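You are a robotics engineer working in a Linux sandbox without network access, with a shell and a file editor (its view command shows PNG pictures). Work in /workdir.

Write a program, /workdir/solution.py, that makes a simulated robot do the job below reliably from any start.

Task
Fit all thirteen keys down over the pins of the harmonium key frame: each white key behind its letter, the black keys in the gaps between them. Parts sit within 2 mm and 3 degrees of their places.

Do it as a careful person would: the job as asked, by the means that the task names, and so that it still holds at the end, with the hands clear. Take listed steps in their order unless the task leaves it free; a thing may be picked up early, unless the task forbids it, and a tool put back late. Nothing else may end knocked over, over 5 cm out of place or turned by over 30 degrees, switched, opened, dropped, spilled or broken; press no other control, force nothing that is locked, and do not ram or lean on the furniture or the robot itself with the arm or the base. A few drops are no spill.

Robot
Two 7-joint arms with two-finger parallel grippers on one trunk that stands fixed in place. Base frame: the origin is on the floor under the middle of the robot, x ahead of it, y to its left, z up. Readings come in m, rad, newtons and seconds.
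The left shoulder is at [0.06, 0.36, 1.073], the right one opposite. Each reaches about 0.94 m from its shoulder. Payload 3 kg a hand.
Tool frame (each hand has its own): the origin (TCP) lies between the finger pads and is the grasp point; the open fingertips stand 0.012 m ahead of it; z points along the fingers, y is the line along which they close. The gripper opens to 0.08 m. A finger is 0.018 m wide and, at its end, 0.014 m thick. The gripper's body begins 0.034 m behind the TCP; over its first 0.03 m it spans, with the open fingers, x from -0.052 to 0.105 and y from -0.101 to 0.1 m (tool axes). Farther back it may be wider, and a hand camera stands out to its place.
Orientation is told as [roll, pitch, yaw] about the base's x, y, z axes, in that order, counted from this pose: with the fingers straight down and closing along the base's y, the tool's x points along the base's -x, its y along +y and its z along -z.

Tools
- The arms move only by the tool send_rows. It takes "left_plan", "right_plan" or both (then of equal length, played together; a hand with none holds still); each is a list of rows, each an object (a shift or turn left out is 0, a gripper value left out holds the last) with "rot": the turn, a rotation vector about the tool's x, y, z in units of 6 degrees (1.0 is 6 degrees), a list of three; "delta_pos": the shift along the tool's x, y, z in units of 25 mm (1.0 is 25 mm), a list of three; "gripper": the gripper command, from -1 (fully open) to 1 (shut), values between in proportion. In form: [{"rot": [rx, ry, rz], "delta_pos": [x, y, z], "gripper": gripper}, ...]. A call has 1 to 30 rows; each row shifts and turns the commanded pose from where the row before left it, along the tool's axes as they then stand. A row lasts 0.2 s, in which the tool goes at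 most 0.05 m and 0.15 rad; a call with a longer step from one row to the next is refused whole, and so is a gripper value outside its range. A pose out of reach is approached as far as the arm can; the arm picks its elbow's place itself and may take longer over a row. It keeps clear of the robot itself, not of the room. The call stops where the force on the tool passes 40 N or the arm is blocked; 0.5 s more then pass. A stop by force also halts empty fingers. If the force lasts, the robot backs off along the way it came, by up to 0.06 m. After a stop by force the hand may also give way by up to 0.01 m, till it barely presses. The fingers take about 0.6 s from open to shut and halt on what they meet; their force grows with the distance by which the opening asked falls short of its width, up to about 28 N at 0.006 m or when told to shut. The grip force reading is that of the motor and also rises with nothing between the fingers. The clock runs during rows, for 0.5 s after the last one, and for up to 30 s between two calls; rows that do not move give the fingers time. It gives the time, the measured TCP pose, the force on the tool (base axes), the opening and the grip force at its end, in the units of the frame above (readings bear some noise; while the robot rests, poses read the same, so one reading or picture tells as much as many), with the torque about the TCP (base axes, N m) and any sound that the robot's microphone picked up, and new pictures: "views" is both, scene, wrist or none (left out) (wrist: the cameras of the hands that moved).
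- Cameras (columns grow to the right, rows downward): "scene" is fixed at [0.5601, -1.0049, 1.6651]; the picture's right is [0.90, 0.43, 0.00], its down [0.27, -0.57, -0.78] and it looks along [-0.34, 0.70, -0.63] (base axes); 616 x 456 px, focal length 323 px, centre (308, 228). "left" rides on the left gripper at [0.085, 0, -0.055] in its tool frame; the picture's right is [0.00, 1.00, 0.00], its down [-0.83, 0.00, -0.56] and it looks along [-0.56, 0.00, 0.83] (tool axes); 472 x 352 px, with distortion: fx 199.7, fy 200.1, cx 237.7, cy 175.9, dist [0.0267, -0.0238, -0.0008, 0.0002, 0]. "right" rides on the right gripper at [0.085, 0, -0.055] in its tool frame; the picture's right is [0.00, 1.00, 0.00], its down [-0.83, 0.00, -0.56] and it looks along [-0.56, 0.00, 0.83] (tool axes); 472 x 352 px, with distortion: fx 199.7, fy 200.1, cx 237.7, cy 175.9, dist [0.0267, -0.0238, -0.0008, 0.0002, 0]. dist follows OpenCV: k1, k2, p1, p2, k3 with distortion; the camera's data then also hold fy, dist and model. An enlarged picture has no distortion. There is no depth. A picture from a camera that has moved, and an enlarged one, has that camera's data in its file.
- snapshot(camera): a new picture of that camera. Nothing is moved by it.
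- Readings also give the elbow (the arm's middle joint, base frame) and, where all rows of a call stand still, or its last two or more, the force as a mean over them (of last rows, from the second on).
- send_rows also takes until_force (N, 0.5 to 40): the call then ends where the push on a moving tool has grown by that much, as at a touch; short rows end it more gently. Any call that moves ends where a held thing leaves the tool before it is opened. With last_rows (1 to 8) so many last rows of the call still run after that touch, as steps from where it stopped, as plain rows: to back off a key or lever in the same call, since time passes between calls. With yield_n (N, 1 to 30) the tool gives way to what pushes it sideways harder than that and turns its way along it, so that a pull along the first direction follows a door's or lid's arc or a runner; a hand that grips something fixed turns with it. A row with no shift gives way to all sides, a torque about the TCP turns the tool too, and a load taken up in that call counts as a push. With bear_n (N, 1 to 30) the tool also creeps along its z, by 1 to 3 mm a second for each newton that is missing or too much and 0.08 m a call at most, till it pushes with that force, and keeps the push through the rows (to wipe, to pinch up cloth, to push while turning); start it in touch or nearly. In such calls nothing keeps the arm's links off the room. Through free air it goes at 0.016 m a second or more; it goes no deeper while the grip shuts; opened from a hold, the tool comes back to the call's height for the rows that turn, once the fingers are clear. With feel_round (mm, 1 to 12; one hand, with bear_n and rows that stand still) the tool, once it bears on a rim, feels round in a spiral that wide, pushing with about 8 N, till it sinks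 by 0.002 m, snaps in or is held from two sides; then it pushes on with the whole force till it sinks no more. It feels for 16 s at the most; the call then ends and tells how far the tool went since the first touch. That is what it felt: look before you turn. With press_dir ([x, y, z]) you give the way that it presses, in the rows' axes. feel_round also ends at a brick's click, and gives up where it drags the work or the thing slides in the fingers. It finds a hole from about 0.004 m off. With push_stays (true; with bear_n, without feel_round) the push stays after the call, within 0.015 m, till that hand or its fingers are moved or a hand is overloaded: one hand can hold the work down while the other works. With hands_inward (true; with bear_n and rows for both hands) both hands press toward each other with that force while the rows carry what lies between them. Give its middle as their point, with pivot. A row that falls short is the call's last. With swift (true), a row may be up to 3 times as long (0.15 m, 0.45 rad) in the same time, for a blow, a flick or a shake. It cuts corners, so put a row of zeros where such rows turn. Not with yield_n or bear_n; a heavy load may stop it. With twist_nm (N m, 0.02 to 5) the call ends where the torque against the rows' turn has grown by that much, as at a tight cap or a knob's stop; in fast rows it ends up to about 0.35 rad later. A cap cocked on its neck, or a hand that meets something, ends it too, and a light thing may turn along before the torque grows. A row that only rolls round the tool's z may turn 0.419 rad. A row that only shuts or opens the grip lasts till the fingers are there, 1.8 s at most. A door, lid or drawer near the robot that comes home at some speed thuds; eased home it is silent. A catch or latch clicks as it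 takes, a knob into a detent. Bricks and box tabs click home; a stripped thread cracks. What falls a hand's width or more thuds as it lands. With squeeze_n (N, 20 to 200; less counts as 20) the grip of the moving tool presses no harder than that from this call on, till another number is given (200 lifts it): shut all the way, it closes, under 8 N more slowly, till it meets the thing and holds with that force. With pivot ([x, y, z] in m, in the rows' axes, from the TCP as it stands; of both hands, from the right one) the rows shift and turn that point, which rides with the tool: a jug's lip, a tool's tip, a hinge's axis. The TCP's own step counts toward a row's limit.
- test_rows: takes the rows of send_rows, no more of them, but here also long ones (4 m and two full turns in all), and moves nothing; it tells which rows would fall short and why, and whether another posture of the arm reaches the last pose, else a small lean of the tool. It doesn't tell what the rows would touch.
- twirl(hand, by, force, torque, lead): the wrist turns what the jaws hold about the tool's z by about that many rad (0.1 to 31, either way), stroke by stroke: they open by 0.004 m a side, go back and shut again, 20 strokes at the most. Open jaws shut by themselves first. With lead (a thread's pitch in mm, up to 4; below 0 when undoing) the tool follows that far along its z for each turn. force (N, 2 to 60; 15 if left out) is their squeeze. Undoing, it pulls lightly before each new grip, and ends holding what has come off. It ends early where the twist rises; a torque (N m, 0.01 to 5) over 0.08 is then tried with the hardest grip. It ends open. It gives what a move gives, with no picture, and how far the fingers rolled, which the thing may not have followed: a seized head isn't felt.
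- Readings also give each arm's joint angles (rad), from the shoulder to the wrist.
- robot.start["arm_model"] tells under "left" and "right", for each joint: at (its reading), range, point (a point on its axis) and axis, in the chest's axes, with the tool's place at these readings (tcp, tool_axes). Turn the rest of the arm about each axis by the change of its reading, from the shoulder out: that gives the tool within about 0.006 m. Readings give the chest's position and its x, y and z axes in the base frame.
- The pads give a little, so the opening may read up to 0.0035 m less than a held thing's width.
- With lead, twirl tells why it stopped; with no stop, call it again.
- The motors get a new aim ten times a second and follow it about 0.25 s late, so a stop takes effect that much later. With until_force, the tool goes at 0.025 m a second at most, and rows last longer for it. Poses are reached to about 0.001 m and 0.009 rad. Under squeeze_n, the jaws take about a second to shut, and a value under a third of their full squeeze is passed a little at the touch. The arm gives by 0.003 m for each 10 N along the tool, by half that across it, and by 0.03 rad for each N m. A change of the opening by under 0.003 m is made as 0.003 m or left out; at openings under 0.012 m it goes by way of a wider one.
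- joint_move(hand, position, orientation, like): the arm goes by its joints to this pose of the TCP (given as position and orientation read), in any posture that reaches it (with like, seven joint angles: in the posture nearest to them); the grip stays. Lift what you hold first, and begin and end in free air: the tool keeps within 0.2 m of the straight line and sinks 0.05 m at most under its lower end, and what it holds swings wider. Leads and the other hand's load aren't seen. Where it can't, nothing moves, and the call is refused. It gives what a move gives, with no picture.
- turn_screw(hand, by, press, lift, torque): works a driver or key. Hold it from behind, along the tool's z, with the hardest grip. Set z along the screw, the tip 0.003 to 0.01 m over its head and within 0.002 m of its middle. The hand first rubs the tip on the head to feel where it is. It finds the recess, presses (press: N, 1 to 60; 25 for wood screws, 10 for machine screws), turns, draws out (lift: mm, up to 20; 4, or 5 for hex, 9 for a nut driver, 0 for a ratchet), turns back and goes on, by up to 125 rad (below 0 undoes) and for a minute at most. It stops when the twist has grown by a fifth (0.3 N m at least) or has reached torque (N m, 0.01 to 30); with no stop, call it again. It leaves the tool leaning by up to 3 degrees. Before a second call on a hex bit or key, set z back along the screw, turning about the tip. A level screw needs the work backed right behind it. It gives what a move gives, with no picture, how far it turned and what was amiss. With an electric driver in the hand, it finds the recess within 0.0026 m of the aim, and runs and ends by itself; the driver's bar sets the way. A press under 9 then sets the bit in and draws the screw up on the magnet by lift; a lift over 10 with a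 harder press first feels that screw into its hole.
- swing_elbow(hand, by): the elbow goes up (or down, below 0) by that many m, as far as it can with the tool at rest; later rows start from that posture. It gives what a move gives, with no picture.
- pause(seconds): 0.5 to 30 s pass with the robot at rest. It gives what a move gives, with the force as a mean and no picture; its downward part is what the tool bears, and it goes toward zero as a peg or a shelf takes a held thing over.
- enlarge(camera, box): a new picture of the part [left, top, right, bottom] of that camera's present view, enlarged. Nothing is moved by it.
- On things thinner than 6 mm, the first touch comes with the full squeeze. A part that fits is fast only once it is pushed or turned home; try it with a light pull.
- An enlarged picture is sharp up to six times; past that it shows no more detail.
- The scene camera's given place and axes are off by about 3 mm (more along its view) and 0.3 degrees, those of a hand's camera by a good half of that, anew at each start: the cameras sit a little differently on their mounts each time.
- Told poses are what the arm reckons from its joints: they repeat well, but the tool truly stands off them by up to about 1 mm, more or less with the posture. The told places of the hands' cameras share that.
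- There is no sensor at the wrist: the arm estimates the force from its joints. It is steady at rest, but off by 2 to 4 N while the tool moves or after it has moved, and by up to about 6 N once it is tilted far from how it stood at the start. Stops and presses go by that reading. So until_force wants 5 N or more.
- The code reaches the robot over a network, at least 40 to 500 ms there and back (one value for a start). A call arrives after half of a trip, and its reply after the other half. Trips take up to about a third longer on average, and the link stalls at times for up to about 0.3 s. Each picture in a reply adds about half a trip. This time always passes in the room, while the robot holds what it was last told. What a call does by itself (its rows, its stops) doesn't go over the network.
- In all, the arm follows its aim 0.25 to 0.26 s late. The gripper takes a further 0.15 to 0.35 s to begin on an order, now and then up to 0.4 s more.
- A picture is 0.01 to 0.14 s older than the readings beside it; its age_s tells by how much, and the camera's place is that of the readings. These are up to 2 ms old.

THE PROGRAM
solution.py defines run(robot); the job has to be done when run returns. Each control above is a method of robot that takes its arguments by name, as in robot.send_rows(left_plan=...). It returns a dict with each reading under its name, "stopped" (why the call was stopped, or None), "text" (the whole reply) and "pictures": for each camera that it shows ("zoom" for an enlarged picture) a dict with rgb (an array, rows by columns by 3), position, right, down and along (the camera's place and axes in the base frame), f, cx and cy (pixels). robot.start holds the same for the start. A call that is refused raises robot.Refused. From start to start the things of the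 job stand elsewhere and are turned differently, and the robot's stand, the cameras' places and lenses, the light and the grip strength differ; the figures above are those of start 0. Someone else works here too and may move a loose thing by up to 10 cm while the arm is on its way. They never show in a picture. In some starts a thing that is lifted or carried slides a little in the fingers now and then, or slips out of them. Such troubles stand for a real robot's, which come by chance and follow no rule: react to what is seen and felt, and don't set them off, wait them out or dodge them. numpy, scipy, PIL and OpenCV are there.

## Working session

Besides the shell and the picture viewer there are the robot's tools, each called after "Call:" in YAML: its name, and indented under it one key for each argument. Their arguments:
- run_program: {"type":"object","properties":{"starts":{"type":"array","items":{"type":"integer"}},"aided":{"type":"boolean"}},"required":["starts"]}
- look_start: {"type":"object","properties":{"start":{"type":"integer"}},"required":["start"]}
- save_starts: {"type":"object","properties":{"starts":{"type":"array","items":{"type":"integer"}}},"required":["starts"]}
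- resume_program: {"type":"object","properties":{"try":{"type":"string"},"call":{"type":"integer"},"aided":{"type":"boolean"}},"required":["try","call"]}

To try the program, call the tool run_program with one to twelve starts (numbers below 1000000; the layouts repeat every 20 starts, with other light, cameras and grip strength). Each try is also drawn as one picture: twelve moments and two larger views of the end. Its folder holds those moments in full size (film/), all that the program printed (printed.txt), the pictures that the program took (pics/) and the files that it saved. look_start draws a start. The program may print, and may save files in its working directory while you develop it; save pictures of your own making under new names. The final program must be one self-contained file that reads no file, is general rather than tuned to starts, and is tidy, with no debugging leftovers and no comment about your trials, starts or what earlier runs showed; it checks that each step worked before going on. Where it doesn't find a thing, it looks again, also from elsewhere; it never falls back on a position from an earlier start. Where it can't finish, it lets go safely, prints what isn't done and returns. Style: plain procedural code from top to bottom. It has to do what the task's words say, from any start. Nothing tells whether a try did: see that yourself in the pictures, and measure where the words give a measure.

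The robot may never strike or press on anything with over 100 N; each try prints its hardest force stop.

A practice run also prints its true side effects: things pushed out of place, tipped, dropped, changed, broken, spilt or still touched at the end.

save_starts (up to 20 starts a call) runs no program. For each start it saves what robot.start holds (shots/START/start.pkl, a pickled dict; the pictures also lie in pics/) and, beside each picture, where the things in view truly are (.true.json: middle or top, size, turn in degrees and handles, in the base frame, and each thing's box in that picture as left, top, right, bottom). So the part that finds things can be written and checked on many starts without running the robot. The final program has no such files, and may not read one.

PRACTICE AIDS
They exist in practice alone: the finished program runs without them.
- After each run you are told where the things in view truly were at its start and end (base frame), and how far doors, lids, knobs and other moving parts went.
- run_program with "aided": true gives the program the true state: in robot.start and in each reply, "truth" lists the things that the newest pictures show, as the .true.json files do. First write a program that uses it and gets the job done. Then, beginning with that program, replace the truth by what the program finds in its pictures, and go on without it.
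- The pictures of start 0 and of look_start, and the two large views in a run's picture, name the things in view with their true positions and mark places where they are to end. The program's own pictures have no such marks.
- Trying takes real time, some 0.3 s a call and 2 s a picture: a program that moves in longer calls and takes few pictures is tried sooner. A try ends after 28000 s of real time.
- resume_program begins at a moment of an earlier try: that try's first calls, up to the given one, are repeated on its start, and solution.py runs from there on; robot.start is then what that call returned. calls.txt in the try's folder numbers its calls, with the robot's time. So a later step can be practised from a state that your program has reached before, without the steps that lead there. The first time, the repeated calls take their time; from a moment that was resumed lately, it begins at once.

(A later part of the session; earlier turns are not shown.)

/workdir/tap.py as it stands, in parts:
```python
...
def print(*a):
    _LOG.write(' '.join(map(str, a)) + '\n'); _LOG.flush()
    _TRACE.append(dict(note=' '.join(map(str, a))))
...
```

View /workdir/runs/029_start256/film.png

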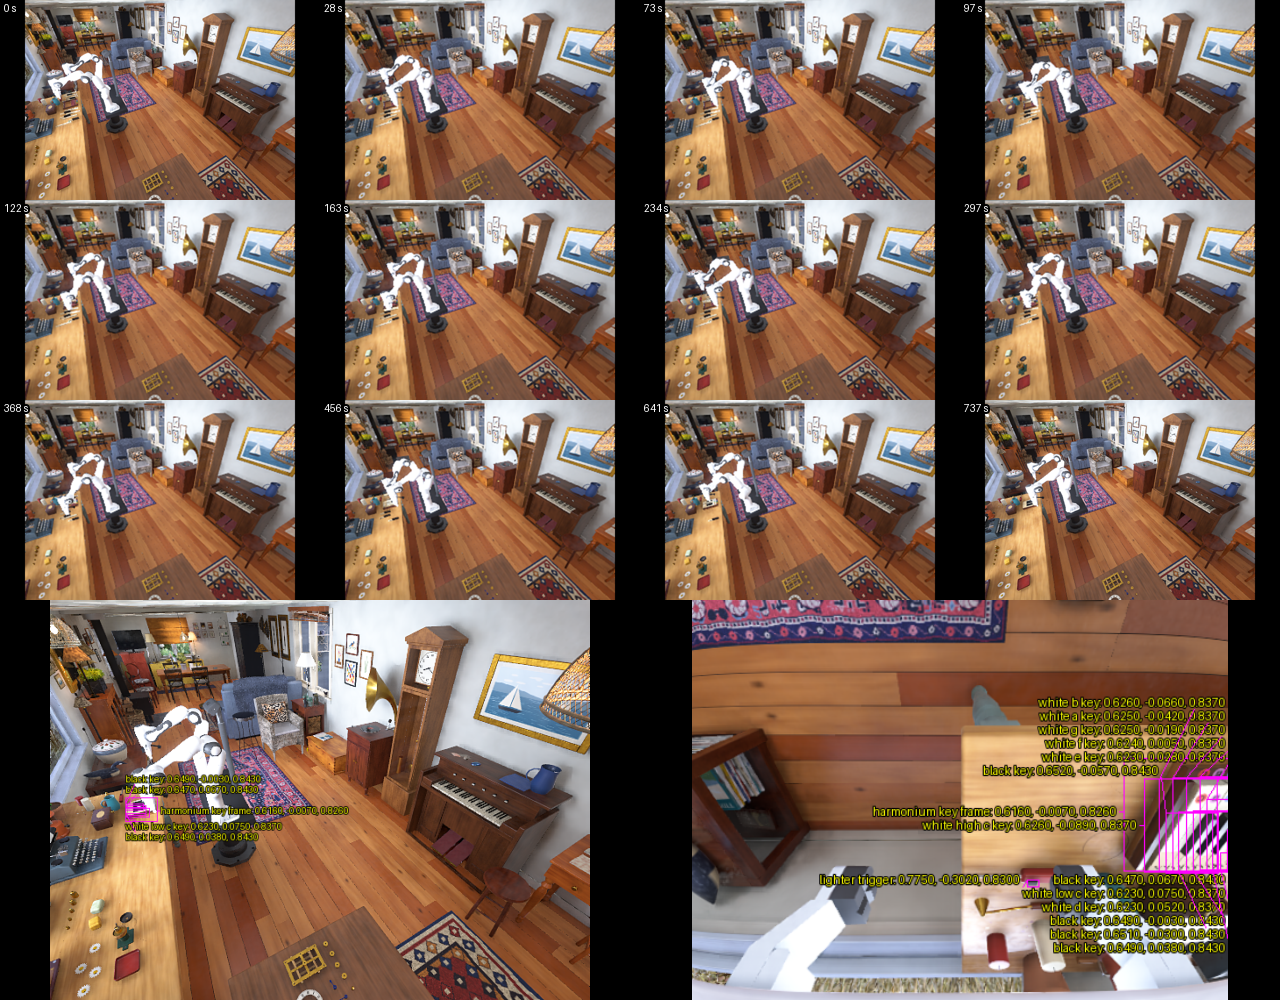

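Call:
run_program:
  starts: [244,246,247,248,249,255,257,259]

```text
start 244: the program ran to its end; ended at 528 s after 257 calls; force stops 0; side effects: none; picture: runs/030_start244/film.png
truly, at the start (base frame, m): harmonium key frame middle [0.655, 0.008, 0.826], turned -88.0 degrees; white low c key middle [0.697, -0.248, 0.81], turned -85.0 degrees; black key middle [0.779, 0.199, 0.816], turned -84.0 degrees; white d key middle [0.654, -0.398, 0.81], turned -98.0 degrees; black key middle [0.669, -0.203, 0.816], turned -87.0 degrees; white e key middle [0.675, 0.345, 0.81], turned -81.0 degrees; white f key middle [0.78, 0.469, 0.81], turned -117.0 degrees; black key middle [0.695, 0.394, 0.816], turned -90.0 degrees; white g key middle [0.707, 0.154, 0.81], turned -90.0 degrees; black key middle [0.698, -0.351, 0.816], turned -90.0 degrees; white a key middle [0.692, -0.148, 0.81], turned -93.0 degrees; black key middle [0.675, 0.282, 0.816], turned -92.0 degrees; white b key middle [0.657, -0.31, 0.81], turned -85.0 degrees; white high c key middle [0.695, 0.245, 0.81], turned -90.0 degrees; music box lid middle [0.917, 0.045, 0.882], turned to -0.0 degrees (shut 0.0, open 100.0); walnut music box middle [0.92, 0.045, 0.837], turned -90.0 degrees
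truly, at the end (base frame, m): harmonium key frame middle [0.655, 0.008, 0.826], turned -88.0 degrees; white low c key middle [0.66, 0.09, 0.837], turned -88.0 degrees; black key middle [0.687, 0.053, 0.843], turned -88.0 degrees; white d key middle [0.661, 0.067, 0.837], turned -88.0 degrees; black key middle [0.69, -0.042, 0.843], turned -88.0 degrees; white e key middle [0.662, 0.044, 0.837], turned -88.0 degrees; white f key middle [0.663, 0.019, 0.837], turned -88.0 degrees; black key middle [0.688, 0.013, 0.843], turned -88.0 degrees; white g key middle [0.663, -0.004, 0.837], turned -88.0 degrees; black key middle [0.689, -0.014, 0.843], turned -88.0 degrees; white a key middle [0.665, -0.027, 0.837], turned -88.0 degrees; black key middle [0.686, 0.082, 0.843], turned -88.0 degrees; white b key middle [0.666, -0.05, 0.837], turned -88.0 degrees; white high c key middle [0.667, -0.074, 0.837], turned -88.0 degrees
truly, parts that move: music box lid turns from 0 (shut) to 100 (open) degrees: -0 at the start, -0 to -0 on the way, -0 at the end; lighter trigger slides from 0 (shut) to 3 (open) mm: -0 at the start, -0 to -0 on the way, -0 at the end; typewriter stop key slides from 0 (shut) to 12 (open) mm: -0 at the start, -0 to -0 on the way, -0 at the end; typewriter comma key slides from 0 (shut) to 12 (open) mm: -0 at the start, -0 to -0 on the way, -0 at the end; typewriter space bar slides from 0 (shut) to 10 (open) mm: -0 at the start, -0 to -0 on the way, -0 at the end; typewriter M key slides from 0 (shut) to 12 (open) mm: -0 at the start, -0 to -0 on the way, -0 at the end; music box crank turns from 0 (shut) to 360 (open) degrees: -0 at the start, -0 to -0 on the way, -0 at the end; typewriter C key slides from 0 (shut) to 12 (open) mm: -0 at the start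, -0 to -0 on the way, -0 at the end
All thirteen keys are fitted.

start 246: the program ran to its end; ended at 804 s after 353 calls; force stops 0; side effects: none; picture: runs/030_start246/film.png
truly, at the start (base frame, m): harmonium key frame middle [0.637, -0.052, 0.826], turned -90.0 degrees; white low c key middle [0.608, -0.29, 0.81], turned -87.0 degrees; black key middle [0.667, 0.154, 0.816], turned -90.0 degrees; white d key middle [0.619, -0.462, 0.81], turned -89.0 degrees; black key middle [0.647, -0.245, 0.816], turned -86.0 degrees; white e key middle [0.657, 0.282, 0.81], turned -91.0 degrees; white f key middle [0.647, 0.391, 0.81], turned -96.0 degrees; black key middle [0.675, 0.331, 0.816], turned -80.0 degrees; white g key middle [0.648, 0.099, 0.81], turned -85.0 degrees; black key middle [0.673, -0.418, 0.816], turned -96.0 degrees; white a key middle [0.638, -0.196, 0.81], turned -91.0 degrees; black key middle [0.634, 0.235, 0.816], turned -88.0 degrees; white b key middle [0.639, -0.356, 0.81], turned -86.0 degrees; white high c key middle [0.632, 0.195, 0.81], turned -88.0 degrees; lighter trigger middle [0.775, -0.352, 0.83], slid to -0.0 (shut 0.0, open 0.003); long gas lighter middle [0.775, -0.384, 0.812], turned -90.0 degrees
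truly, at the end (base frame, m): harmonium key frame middle [0.637, -0.052, 0.826], turned -90.0 degrees; white low c key middle [0.645, 0.031, 0.837], turned -90.0 degrees; black key middle [0.671, 0.022, 0.843], turned -89.0 degrees; white d key middle [0.646, 0.007, 0.837], turned -90.0 degrees; black key middle [0.67, -0.102, 0.843], turned -90.0 degrees; white e key middle [0.645, -0.017, 0.837], turned -90.0 degrees; white f key middle [0.645, -0.04, 0.837], turned -90.0 degrees; black key middle [0.671, -0.048, 0.843], turned -90.0 degrees; white g key middle [0.645, -0.063, 0.837], turned -90.0 degrees; black key middle [0.671, -0.075, 0.843], turned -90.0 degrees; white a key middle [0.645, -0.087, 0.837], turned -90.0 degrees; black key middle [0.67, -0.008, 0.843], turned -90.0 degrees; white b key middle [0.646, -0.11, 0.837], turned -90.0 degrees; white high c key middle [0.645, -0.134, 0.837], turned -90.0 degrees; lighter trigger middle [0.775, -0.352, 0.83], slid to -0.0 (shut 0.0, open 0.003); long gas lighter middle [0.775, -0.384, 0.812], turned -90.0 degrees
truly, parts that move: lighter trigger slides from 0 (shut) to 3 (open) mm: -0 at the start, -0 to -0 on the way, -0 at the end; music box lid turns from 0 (shut) to 100 (open) degrees: -0 at the start, -0 to -0 on the way, -0 at the end; typewriter stop key slides from 0 (shut) to 12 (open) mm: -0 at the start, -0 to -0 on the way, -0 at the end; typewriter comma key slides from 0 (shut) to 12 (open) mm: -0 at the start, -0 to -0 on the way, -0 at the end; typewriter space bar slides from 0 (shut) to 10 (open) mm: -0 at the start, -0 to -0 on the way, -0 at the end; typewriter M key slides from 0 (shut) to 12 (open) mm: -0 at the start, -0 to -0 on the way, -0 at the end; music box crank turns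 from 0 (shut) to 360 (open) degrees: -0 at the start, -0 to -0 on the way, -0 at the end; typewriter V key slides from 0 (shut) to 12 (open) mm: -0 at the start, -0 to -0 on the way, -0 at the end
All thirteen keys are fitted.

start 247: the program ran to its end; ended at 592 s after 287 calls; force stops 0; side effects: none; picture: runs/030_start247/film.png
truly, at the start (base frame, m): harmonium key frame middle [0.627, -0.007, 0.826], turned -87.0 degrees; white low c key middle [0.615, -0.237, 0.81], turned -92.0 degrees; black key middle [0.702, 0.196, 0.816], turned -94.0 degrees; white d key middle [0.626, -0.412, 0.81], turned 106.0 degrees; black key middle [0.649, -0.201, 0.816], turned -91.0 degrees; white e key middle [0.608, 0.343, 0.81], turned -97.0 degrees; white f key middle [0.697, 0.471, 0.81], turned -103.0 degrees; black key middle [0.713, 0.406, 0.816], turned -88.0 degrees; white g key middle [0.618, 0.151, 0.81], turned -93.0 degrees; black key middle [0.648, -0.351, 0.816], turned -90.0 degrees; white a key middle [0.625, -0.159, 0.81], turned -90.0 degrees; black key middle [0.646, 0.297, 0.816], turned -90.0 degrees; white b key middle [0.62, -0.31, 0.81], turned -89.0 degrees; white high c key middle [0.624, 0.26, 0.81], turned -90.0 degrees; music box lid middle [0.867, 0.045, 0.882], turned to -0.0 degrees (shut 0.0, open 100.0); walnut music box middle [0.87, 0.045, 0.837], turned -90.0 degrees
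truly, at the end (base frame, m): harmonium key frame middle [0.627, -0.007, 0.826], turned -87.0 degrees; white low c key middle [0.63, 0.076, 0.837], turned -87.0 degrees; black key middle [0.655, 0.068, 0.843], turned -87.0 degrees; white d key middle [0.632, 0.053, 0.837], turned -87.0 degrees; black key middle [0.663, -0.055, 0.843], turned -87.0 degrees; white e key middle [0.633, 0.029, 0.837], turned -87.0 degrees; white f key middle [0.635, 0.006, 0.837], turned -87.0 degrees; black key middle [0.661, -0.001, 0.843], turned -86.0 degrees; white g key middle [0.636, -0.018, 0.837], turned -87.0 degrees; black key middle [0.662, -0.028, 0.843], turned -87.0 degrees; white a key middle [0.638, -0.041, 0.837], turned -87.0 degrees; black key middle [0.657, 0.04, 0.843], turned -87.0 degrees; white b key middle [0.638, -0.065, 0.837], turned -87.0 degrees; white high c key middle [0.64, -0.088, 0.837], turned -87.0 degrees; lighter trigger middle [0.775, -0.302, 0.83], slid to -0.0 (shut 0.0, open 0.003)
truly, parts that move: music box lid turns from 0 (shut) to 100 (open) degrees: -0 at the start, -0 to -0 on the way, -0 at the end; lighter trigger slides from 0 (shut) to 3 (open) mm: -0 at the start, -0 to -0 on the way, -0 at the end; typewriter stop key slides from 0 (shut) to 12 (open) mm: -0 at the start, -0 to -0 on the way, -0 at the end; typewriter space bar slides from 0 (shut) to 10 (open) mm: -0 at the start, -0 to -0 on the way, -0 at the end; typewriter M key slides from 0 (shut) to 12 (open) mm: -0 at the start, -0 to -0 on the way, -0 at the end; music box crank turns from 0 (shut) to 360 (open) degrees: -0 at the start, -0 to -0 on the way, -0 at the end; typewriter C key slides from 0 (shut) to 12 (open) mm: -0 at the start, -0 to -0 on the way,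 -0 at the end; typewriter comma key slides from 0 (shut) to 12 (open) mm: -0 at the start, -0 to -0 on the way, -0 at the end
All thirteen keys are fitted.

start 248: the program ran to its end; ended at 707 s after 302 calls; force stops 0; side effects: none; picture: runs/030_start248/film.png
truly, at the start (base frame, m): harmonium key frame middle [0.639, -0.059, 0.826], turned 93.0 degrees; white low c key middle [0.581, -0.312, 0.81], turned -89.0 degrees; black key middle [0.623, 0.139, 0.816], turned -90.0 degrees; white d key middle [0.638, -0.443, 0.81], turned -93.0 degrees; black key middle [0.605, -0.264, 0.816], turned -88.0 degrees; white e key middle [0.597, 0.295, 0.81], turned -86.0 degrees; white f key middle [0.697, 0.422, 0.81], turned -103.0 degrees; black key middle [0.657, 0.343, 0.816], turned -95.0 degrees; white g key middle [0.612, 0.102, 0.81], turned -89.0 degrees; black key middle [0.673, -0.4, 0.816], turned -88.0 degrees; white a key middle [0.63, -0.206, 0.81], turned -92.0 degrees; black key middle [0.648, 0.235, 0.816], turned -93.0 degrees; white b key middle [0.633, -0.363, 0.81], turned -91.0 degrees; white high c key middle [0.663, 0.196, 0.81], turned -89.0 degrees; music box lid middle [0.867, -0.005, 0.882], turned to -0.0 degrees (shut 0.0, open 100.0); lighter trigger middle [0.775, -0.352, 0.83], slid to -0.0 (shut 0.0, open 0.003)
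truly, at the end (base frame, m): harmonium key frame middle [0.639, -0.059, 0.826], turned 93.0 degrees; white low c key middle [0.637, -0.142, 0.837], turned 93.0 degrees; black key middle [0.603, -0.01, 0.843], turned 93.0 degrees; white d key middle [0.634, -0.118, 0.837], turned 93.0 degrees; black key middle [0.611, -0.135, 0.843], turned 93.0 degrees; white e key middle [0.634, -0.095, 0.837], turned 94.0 degrees; white f key middle [0.632, -0.071, 0.837], turned 93.0 degrees; black key middle [0.607, -0.065, 0.843], turned 93.0 degrees; white g key middle [0.631, -0.048, 0.837], turned 93.0 degrees; black key middle [0.609, -0.106, 0.843], turned 93.0 degrees; white a key middle [0.629, -0.025, 0.837], turned 93.0 degrees; black key middle [0.605, -0.037, 0.843], turned 93.0 degrees; white b key middle [0.628, -0.001, 0.837], turned 93.0 degrees; white high c key middle [0.627, 0.022, 0.837], turned 93.0 degrees; lighter trigger middle [0.775, -0.352, 0.83], slid to -0.0 (shut 0.0, open 0.003); long gas lighter middle [0.775, -0.384, 0.812], turned -90.0 degrees
truly, parts that move: music box lid turns from 0 (shut) to 100 (open) degrees: -0 at the start, -0 to -0 on the way, -0 at the end; lighter trigger slides from 0 (shut) to 3 (open) mm: -0 at the start, -0 to -0 on the way, -0 at the end; typewriter stop key slides from 0 (shut) to 12 (open) mm: -0 at the start, -0 to -0 on the way, -0 at the end; typewriter space bar slides from 0 (shut) to 10 (open) mm: -0 at the start, -0 to -0 on the way, -0 at the end; typewriter M key slides from 0 (shut) to 12 (open) mm: -0 at the start, -0 to -0 on the way, -0 at the end; music box crank turns from 0 (shut) to 360 (open) degrees: -0 at the start, -0 to -0 on the way, -0 at the end; typewriter comma key slides from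 0 (shut) to 12 (open) mm: -0 at the start, -0 to -0 on the way, -0 at the end; typewriter C key slides from 0 (shut) to 12 (open) mm: -0 at the start, -0 to -0 on the way, -0 at the end
All thirteen keys are fitted.

start 249: the program ran to its end; ended at 538 s after 258 calls; force stops 0; side effects: none; picture: runs/030_start249/film.png
truly, at the start (base frame, m): harmonium key frame middle [0.622, -0.103, 0.826], turned -97.0 degrees; white low c key middle [0.612, -0.347, 0.81], turned -96.0 degrees; black key middle [0.617, 0.11, 0.816], turned -97.0 degrees; white d key middle [0.613, -0.492, 0.81], turned -94.0 degrees; black key middle [0.649, -0.301, 0.816], turned -91.0 degrees; white e key middle [0.615, 0.244, 0.81], turned -83.0 degrees; white f key middle [0.675, 0.374, 0.81], turned -78.0 degrees; black key middle [0.675, 0.314, 0.816], turned -97.0 degrees; white g key middle [0.638, 0.052, 0.81], turned -86.0 degrees; black key middle [0.648, -0.451, 0.816], turned -90.0 degrees; white a key middle [0.593, -0.265, 0.81], turned -91.0 degrees; black key middle [0.646, 0.197, 0.816], turned -90.0 degrees; white b key middle [0.585, -0.411, 0.81], turned -86.0 degrees; white high c key middle [0.716, 0.165, 0.81], turned -90.0 degrees; music box lid middle [0.867, -0.055, 0.882], turned to -0.0 degrees (shut 0.0, open 100.0); walnut music box middle [0.87, -0.055, 0.837], turned -90.0 degrees
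truly, at the end (base frame, m): harmonium key frame middle [0.623, -0.103, 0.826], turned -97.0 degrees; white low c key middle [0.641, -0.022, 0.837], turned -97.0 degrees; black key middle [0.665, -0.034, 0.843], turned -97.0 degrees; white d key middle [0.638, -0.045, 0.837], turned -97.0 degrees; black key middle [0.649, -0.157, 0.843], turned -97.0 degrees; white e key middle [0.635, -0.069, 0.837], turned -97.0 degrees; white f key middle [0.632, -0.092, 0.837], turned -97.0 degrees; black key middle [0.656, -0.103, 0.843], turned -97.0 degrees; white g key middle [0.629, -0.115, 0.837], turned -97.0 degrees; black key middle [0.653, -0.13, 0.843], turned -97.0 degrees; white a key middle [0.627, -0.139, 0.837], turned -97.0 degrees; black key middle [0.661, -0.063, 0.843], turned -97.0 degrees; white b key middle [0.624, -0.162, 0.837], turned -97.0 degrees; white high c key middle [0.62, -0.185, 0.837], turned -97.0 degrees; lighter trigger middle [0.775, -0.402, 0.83], slid to -0.0 (shut 0.0, open 0.003); long gas lighter middle [0.775, -0.434, 0.812], turned -90.0 degrees
truly, parts that move: music box lid turns from 0 (shut) to 100 (open) degrees: -0 at the start, -0 to -0 on the way, -0 at the end; lighter trigger slides from 0 (shut) to 3 (open) mm: -0 at the start, -0 to -0 on the way, -0 at the end; typewriter stop key slides from 0 (shut) to 12 (open) mm: -0 at the start, -0 to -0 on the way, -0 at the end; typewriter comma key slides from 0 (shut) to 12 (open) mm: -0 at the start, -0 to -0 on the way, -0 at the end; typewriter space bar slides from 0 (shut) to 10 (open) mm: -0 at the start, -0 to -0 on the way, -0 at the end; typewriter M key slides from 0 (shut) to 12 (open) mm: -0 at the start, -0 to -0 on the way, -0 at the end; typewriter X key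 slides from 0 (shut) to 12 (open) mm: -0 at the start, -0 to -0 on the way, -0 at the end; music box crank turns from 0 (shut) to 360 (open) degrees: -0 at the start, -0 to -0 on the way, -0 at the end
All thirteen keys are fitted.

start 255: the program ran to its end; ended at 509 s after 257 calls; force stops 0; side effects: none; picture: runs/030_start255/film.png
truly, at the start (base frame, m): harmonium key frame middle [0.607, 0.053, 0.826], turned -90.0 degrees; white low c key middle [0.61, -0.187, 0.81], turned -89.0 degrees; black key middle [0.59, 0.243, 0.816], turned -89.0 degrees; white d key middle [0.594, -0.364, 0.81], turned -87.0 degrees; black key middle [0.667, -0.15, 0.816], turned -91.0 degrees; white e key middle [0.69, 0.401, 0.81], turned -90.0 degrees; white f key middle [0.604, 0.482, 0.81], turned -88.0 degrees; black key middle [0.652, 0.439, 0.816], turned -94.0 degrees; white g key middle [0.648, 0.198, 0.81], turned -84.0 degrees; black key middle [0.62, -0.318, 0.816], turned -95.0 degrees; white a key middle [0.598, -0.102, 0.81], turned -95.0 degrees; black key middle [0.636, 0.351, 0.816], turned -88.0 degrees; white b key middle [0.638, -0.25, 0.81], turned -93.0 degrees; white high c key middle [0.695, 0.296, 0.81], turned -94.0 degrees; music box lid middle [0.867, 0.095, 0.882], turned to -0.0 degrees (shut 0.0, open 100.0); walnut music box middle [0.87, 0.095, 0.837], turned -90.0 degrees
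truly, at the end (base frame, m): harmonium key frame middle [0.607, 0.053, 0.826], turned -90.0 degrees; white low c key middle [0.615, 0.135, 0.837], turned -90.0 degrees; black key middle [0.64, 0.126, 0.843], turned -90.0 degrees; white d key middle [0.616, 0.112, 0.837], turned -90.0 degrees; black key middle [0.64, 0.002, 0.843], turned -90.0 degrees; white e key middle [0.615, 0.088, 0.837], turned -90.0 degrees; white f key middle [0.615, 0.064, 0.837], turned -90.0 degrees; black key middle [0.64, 0.057, 0.843], turned -89.0 degrees; white g key middle [0.616, 0.041, 0.837], turned -90.0 degrees; black key middle [0.64, 0.03, 0.843], turned -90.0 degrees; white a key middle [0.616, 0.018, 0.837], turned -90.0 degrees; black key middle [0.641, 0.097, 0.843], turned -90.0 degrees; white b key middle [0.616, -0.006, 0.837], turned -90.0 degrees; white high c key middle [0.616, -0.03, 0.837], turned -90.0 degrees
truly, parts that move: music box lid turns from 0 (shut) to 100 (open) degrees: -0 at the start, -0 to -0 on the way, -0 at the end; lighter trigger slides from 0 (shut) to 3 (open) mm: -0 at the start, -0 to -0 on the way, -0 at the end; typewriter stop key slides from 0 (shut) to 12 (open) mm: -0 at the start, -0 to -0 on the way, -0 at the end; typewriter comma key slides from 0 (shut) to 12 (open) mm: -0 at the start, -0 to -0 on the way, -0 at the end; typewriter space bar slides from 0 (shut) to 10 (open) mm: -0 at the start, -0 to -0 on the way, -0 at the end; typewriter M key slides from 0 (shut) to 12 (open) mm: -0 at the start, -0 to -0 on the way, -0 at the end; music box crank turns from 0 (shut) to 360 (open) degrees: -0 at the start, -0 to -0 on the way, -0 at the end; typewriter B key slides from 0 (shut) to 12 (open) mm: -0 at the start, -0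 to -0 on the way, -0 at the end
All thirteen keys are fitted.

start 257: the program ran to its end; ended at 513 s after 258 calls; force stops 0; side effects: none; picture: runs/030_start257/film.png
truly, at the start (base frame, m): harmonium key frame middle [0.61, -0.049, 0.826], turned -88.0 degrees; white low c key middle [0.611, -0.299, 0.81], turned -86.0 degrees; black key middle [0.673, 0.149, 0.816], turned -92.0 degrees; white d key middle [0.613, -0.454, 0.81], turned -86.0 degrees; black key middle [0.649, -0.251, 0.816], turned -91.0 degrees; white e key middle [0.702, 0.299, 0.81], turned -86.0 degrees; white f key middle [0.651, 0.442, 0.81], turned -61.0 degrees; black key middle [0.626, 0.359, 0.816], turned -89.0 degrees; white g key middle [0.632, 0.098, 0.81], turned -86.0 degrees; black key middle [0.608, -0.409, 0.816], turned -95.0 degrees; white a key middle [0.585, -0.202, 0.81], turned -83.0 degrees; black key middle [0.647, 0.247, 0.816], turned -90.0 degrees; white b key middle [0.604, -0.353, 0.81], turned -95.0 degrees; white high c key middle [0.673, 0.203, 0.81], turned -96.0 degrees; lighter trigger middle [0.775, -0.352, 0.83], slid to -0.0 (shut 0.0, open 0.003); long gas lighter middle [0.775, -0.384, 0.812], turned -90.0 degrees
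truly, at the end (base frame, m): harmonium key frame middle [0.61, -0.049, 0.826], turned -88.0 degrees; white low c key middle [0.615, 0.033, 0.837], turned -87.0 degrees; black key middle [0.641, 0.026, 0.843], turned -88.0 degrees; white d key middle [0.616, 0.01, 0.837], turned -88.0 degrees; black key middle [0.645, -0.099, 0.843], turned -87.0 degrees; white e key middle [0.617, -0.014, 0.837], turned -88.0 degrees; white f key middle [0.617, -0.037, 0.837], turned -88.0 degrees; black key middle [0.643, -0.044, 0.843], turned -88.0 degrees; white g key middle [0.619, -0.061, 0.837], turned -88.0 degrees; black key middle [0.644, -0.071, 0.843], turned -88.0 degrees; white a key middle [0.62, -0.084, 0.837], turned -88.0 degrees; black key middle [0.642, -0.004, 0.843], turned -87.0 degrees; white b key middle [0.621, -0.107, 0.837], turned -88.0 degrees; white high c key middle [0.622, -0.131, 0.837], turned -88.0 degrees; lighter trigger middle [0.775, -0.352, 0.83], slid to -0.0 (shut 0.0, open 0.003); long gas lighter middle [0.775, -0.384, 0.812], turned -90.0 degrees
truly, parts that move: lighter trigger slides from 0 (shut) to 3 (open) mm: -0 at the start, -0 to -0 on the way, -0 at the end; music box lid turns from 0 (shut) to 100 (open) degrees: -0 at the start, -0 to -0 on the way, -0 at the end; typewriter stop key slides from 0 (shut) to 12 (open) mm: -0 at the start, -0 to -0 on the way, -0 at the end; typewriter comma key slides from 0 (shut) to 12 (open) mm: -0 at the start, -0 to -0 on the way, -0 at the end; typewriter space bar slides from 0 (shut) to 10 (open) mm: -0 at the start, -0 to -0 on the way, -0 at the end; typewriter M key slides from 0 (shut) to 12 (open) mm: -0 at the start, -0 to -0 on the way, -0 at the end; music box crank turns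 from 0 (shut) to 360 (open) degrees: -0 at the start, -0 to -0 on the way, -0 at the end; typewriter Z key slides from 0 (shut) to 12 (open) mm: -0 at the start, -0 to -0 on the way, -0 at the end
All thirteen keys are fitted.

start 259: the program ran to its end; ended at 677 s after 270 calls; force stops 0; side effects: none; picture: runs/030_start259/film.png
truly, at the start (base frame, m): harmonium key frame middle [0.679, -0.152, 0.826], turned -94.0 degrees; white low c key middle [0.692, -0.414, 0.81], turned -89.0 degrees; black key middle [0.682, 0.046, 0.816], turned -88.0 degrees; white d key middle [0.692, -0.549, 0.81], turned -95.0 degrees; black key middle [0.723, -0.362, 0.816], turned -100.0 degrees; white e key middle [0.717, 0.189, 0.81], turned -90.0 degrees; white f key middle [0.735, 0.289, 0.81], turned -89.0 degrees; black key middle [0.673, 0.247, 0.816], turned -95.0 degrees; white g key middle [0.74, 0.008, 0.81], turned -91.0 degrees; black key middle [0.701, -0.503, 0.816], turned -93.0 degrees; white a key middle [0.668, -0.316, 0.81], turned -90.0 degrees; black key middle [0.696, 0.147, 0.816], turned -90.0 degrees; white b key middle [0.637, -0.465, 0.81], turned -91.0 degrees; white high c key middle [0.65, 0.105, 0.81], turned -86.0 degrees; music box lid middle [0.917, -0.105, 0.882], turned to -0.0 degrees (shut 0.0, open 100.0); walnut music box middle [0.92, -0.105, 0.837], turned -90.0 degrees
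truly, at the end (base frame, m): harmonium key frame middle [0.679, -0.152, 0.826], turned -94.0 degrees; white low c key middle [0.693, -0.07, 0.837], turned -94.0 degrees; black key middle [0.717, -0.081, 0.843], turned -94.0 degrees; white d key middle [0.691, -0.094, 0.837], turned -94.0 degrees; black key middle [0.708, -0.204, 0.843], turned -94.0 degrees; white e key middle [0.689, -0.117, 0.837], turned -94.0 degrees; white f key middle [0.687, -0.14, 0.837], turned -94.0 degrees; black key middle [0.712, -0.15, 0.843], turned -95.0 degrees; white g key middle [0.686, -0.164, 0.837], turned -94.0 degrees; black key middle [0.709, -0.177, 0.843], turned -94.0 degrees; white a key middle [0.684, -0.187, 0.837], turned -94.0 degrees; black key middle [0.715, -0.11, 0.843], turned -94.0 degrees; white b key middle [0.683, -0.211, 0.837], turned -94.0 degrees; white high c key middle [0.68, -0.234, 0.837], turned -94.0 degrees; lighter trigger middle [0.825, -0.452, 0.83], slid to -0.0 (shut 0.0, open 0.003)
truly, parts that move: music box lid turns from 0 (shut) to 100 (open) degrees: -0 at the start, -0 to -0 on the way, -0 at the end; lighter trigger slides from 0 (shut) to 3 (open) mm: -0 at the start, -0 to -0 on the way, -0 at the end; typewriter stop key slides from 0 (shut) to 12 (open) mm: -0 at the start, -0 to -0 on the way, -0 at the end; typewriter comma key slides from 0 (shut) to 12 (open) mm: -0 at the start, -0 to -0 on the way, -0 at the end; typewriter space bar slides from 0 (shut) to 10 (open) mm: -0 at the start, -0 to -0 on the way, -0 at the end; typewriter M key slides from 0 (shut) to 12 (open) mm: -0 at the start, -0 to -0 on the way, -0 at the end; music box crank turns from 0 (shut) to 360 (open) degrees: -0 at the start, -0 to -0 on the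 way, -0 at the end; typewriter V key slides from 0 (shut) to 12 (open) mm: -0 at the start, -0 to -0 on the way, -0 at the end
All thirteen keys are fitted.
```

```bash
cd /workdir && cmp solution.py final_029.py && echo same && python3 -c "import ast;ast.parse(open('solution.py').read());print('parses')" && wc -l solution.py && grep -n "open(\|print(\|truth\|pickle\|np.load\|imwrite" solution.py
```

```text
same
parses
1438 solution.py
1431:        print("The robot refused a call:", refusal)
1438:    print("Not fitted: " + ", ".join(undone) if undone else "All thirteen keys are fitted.")
```

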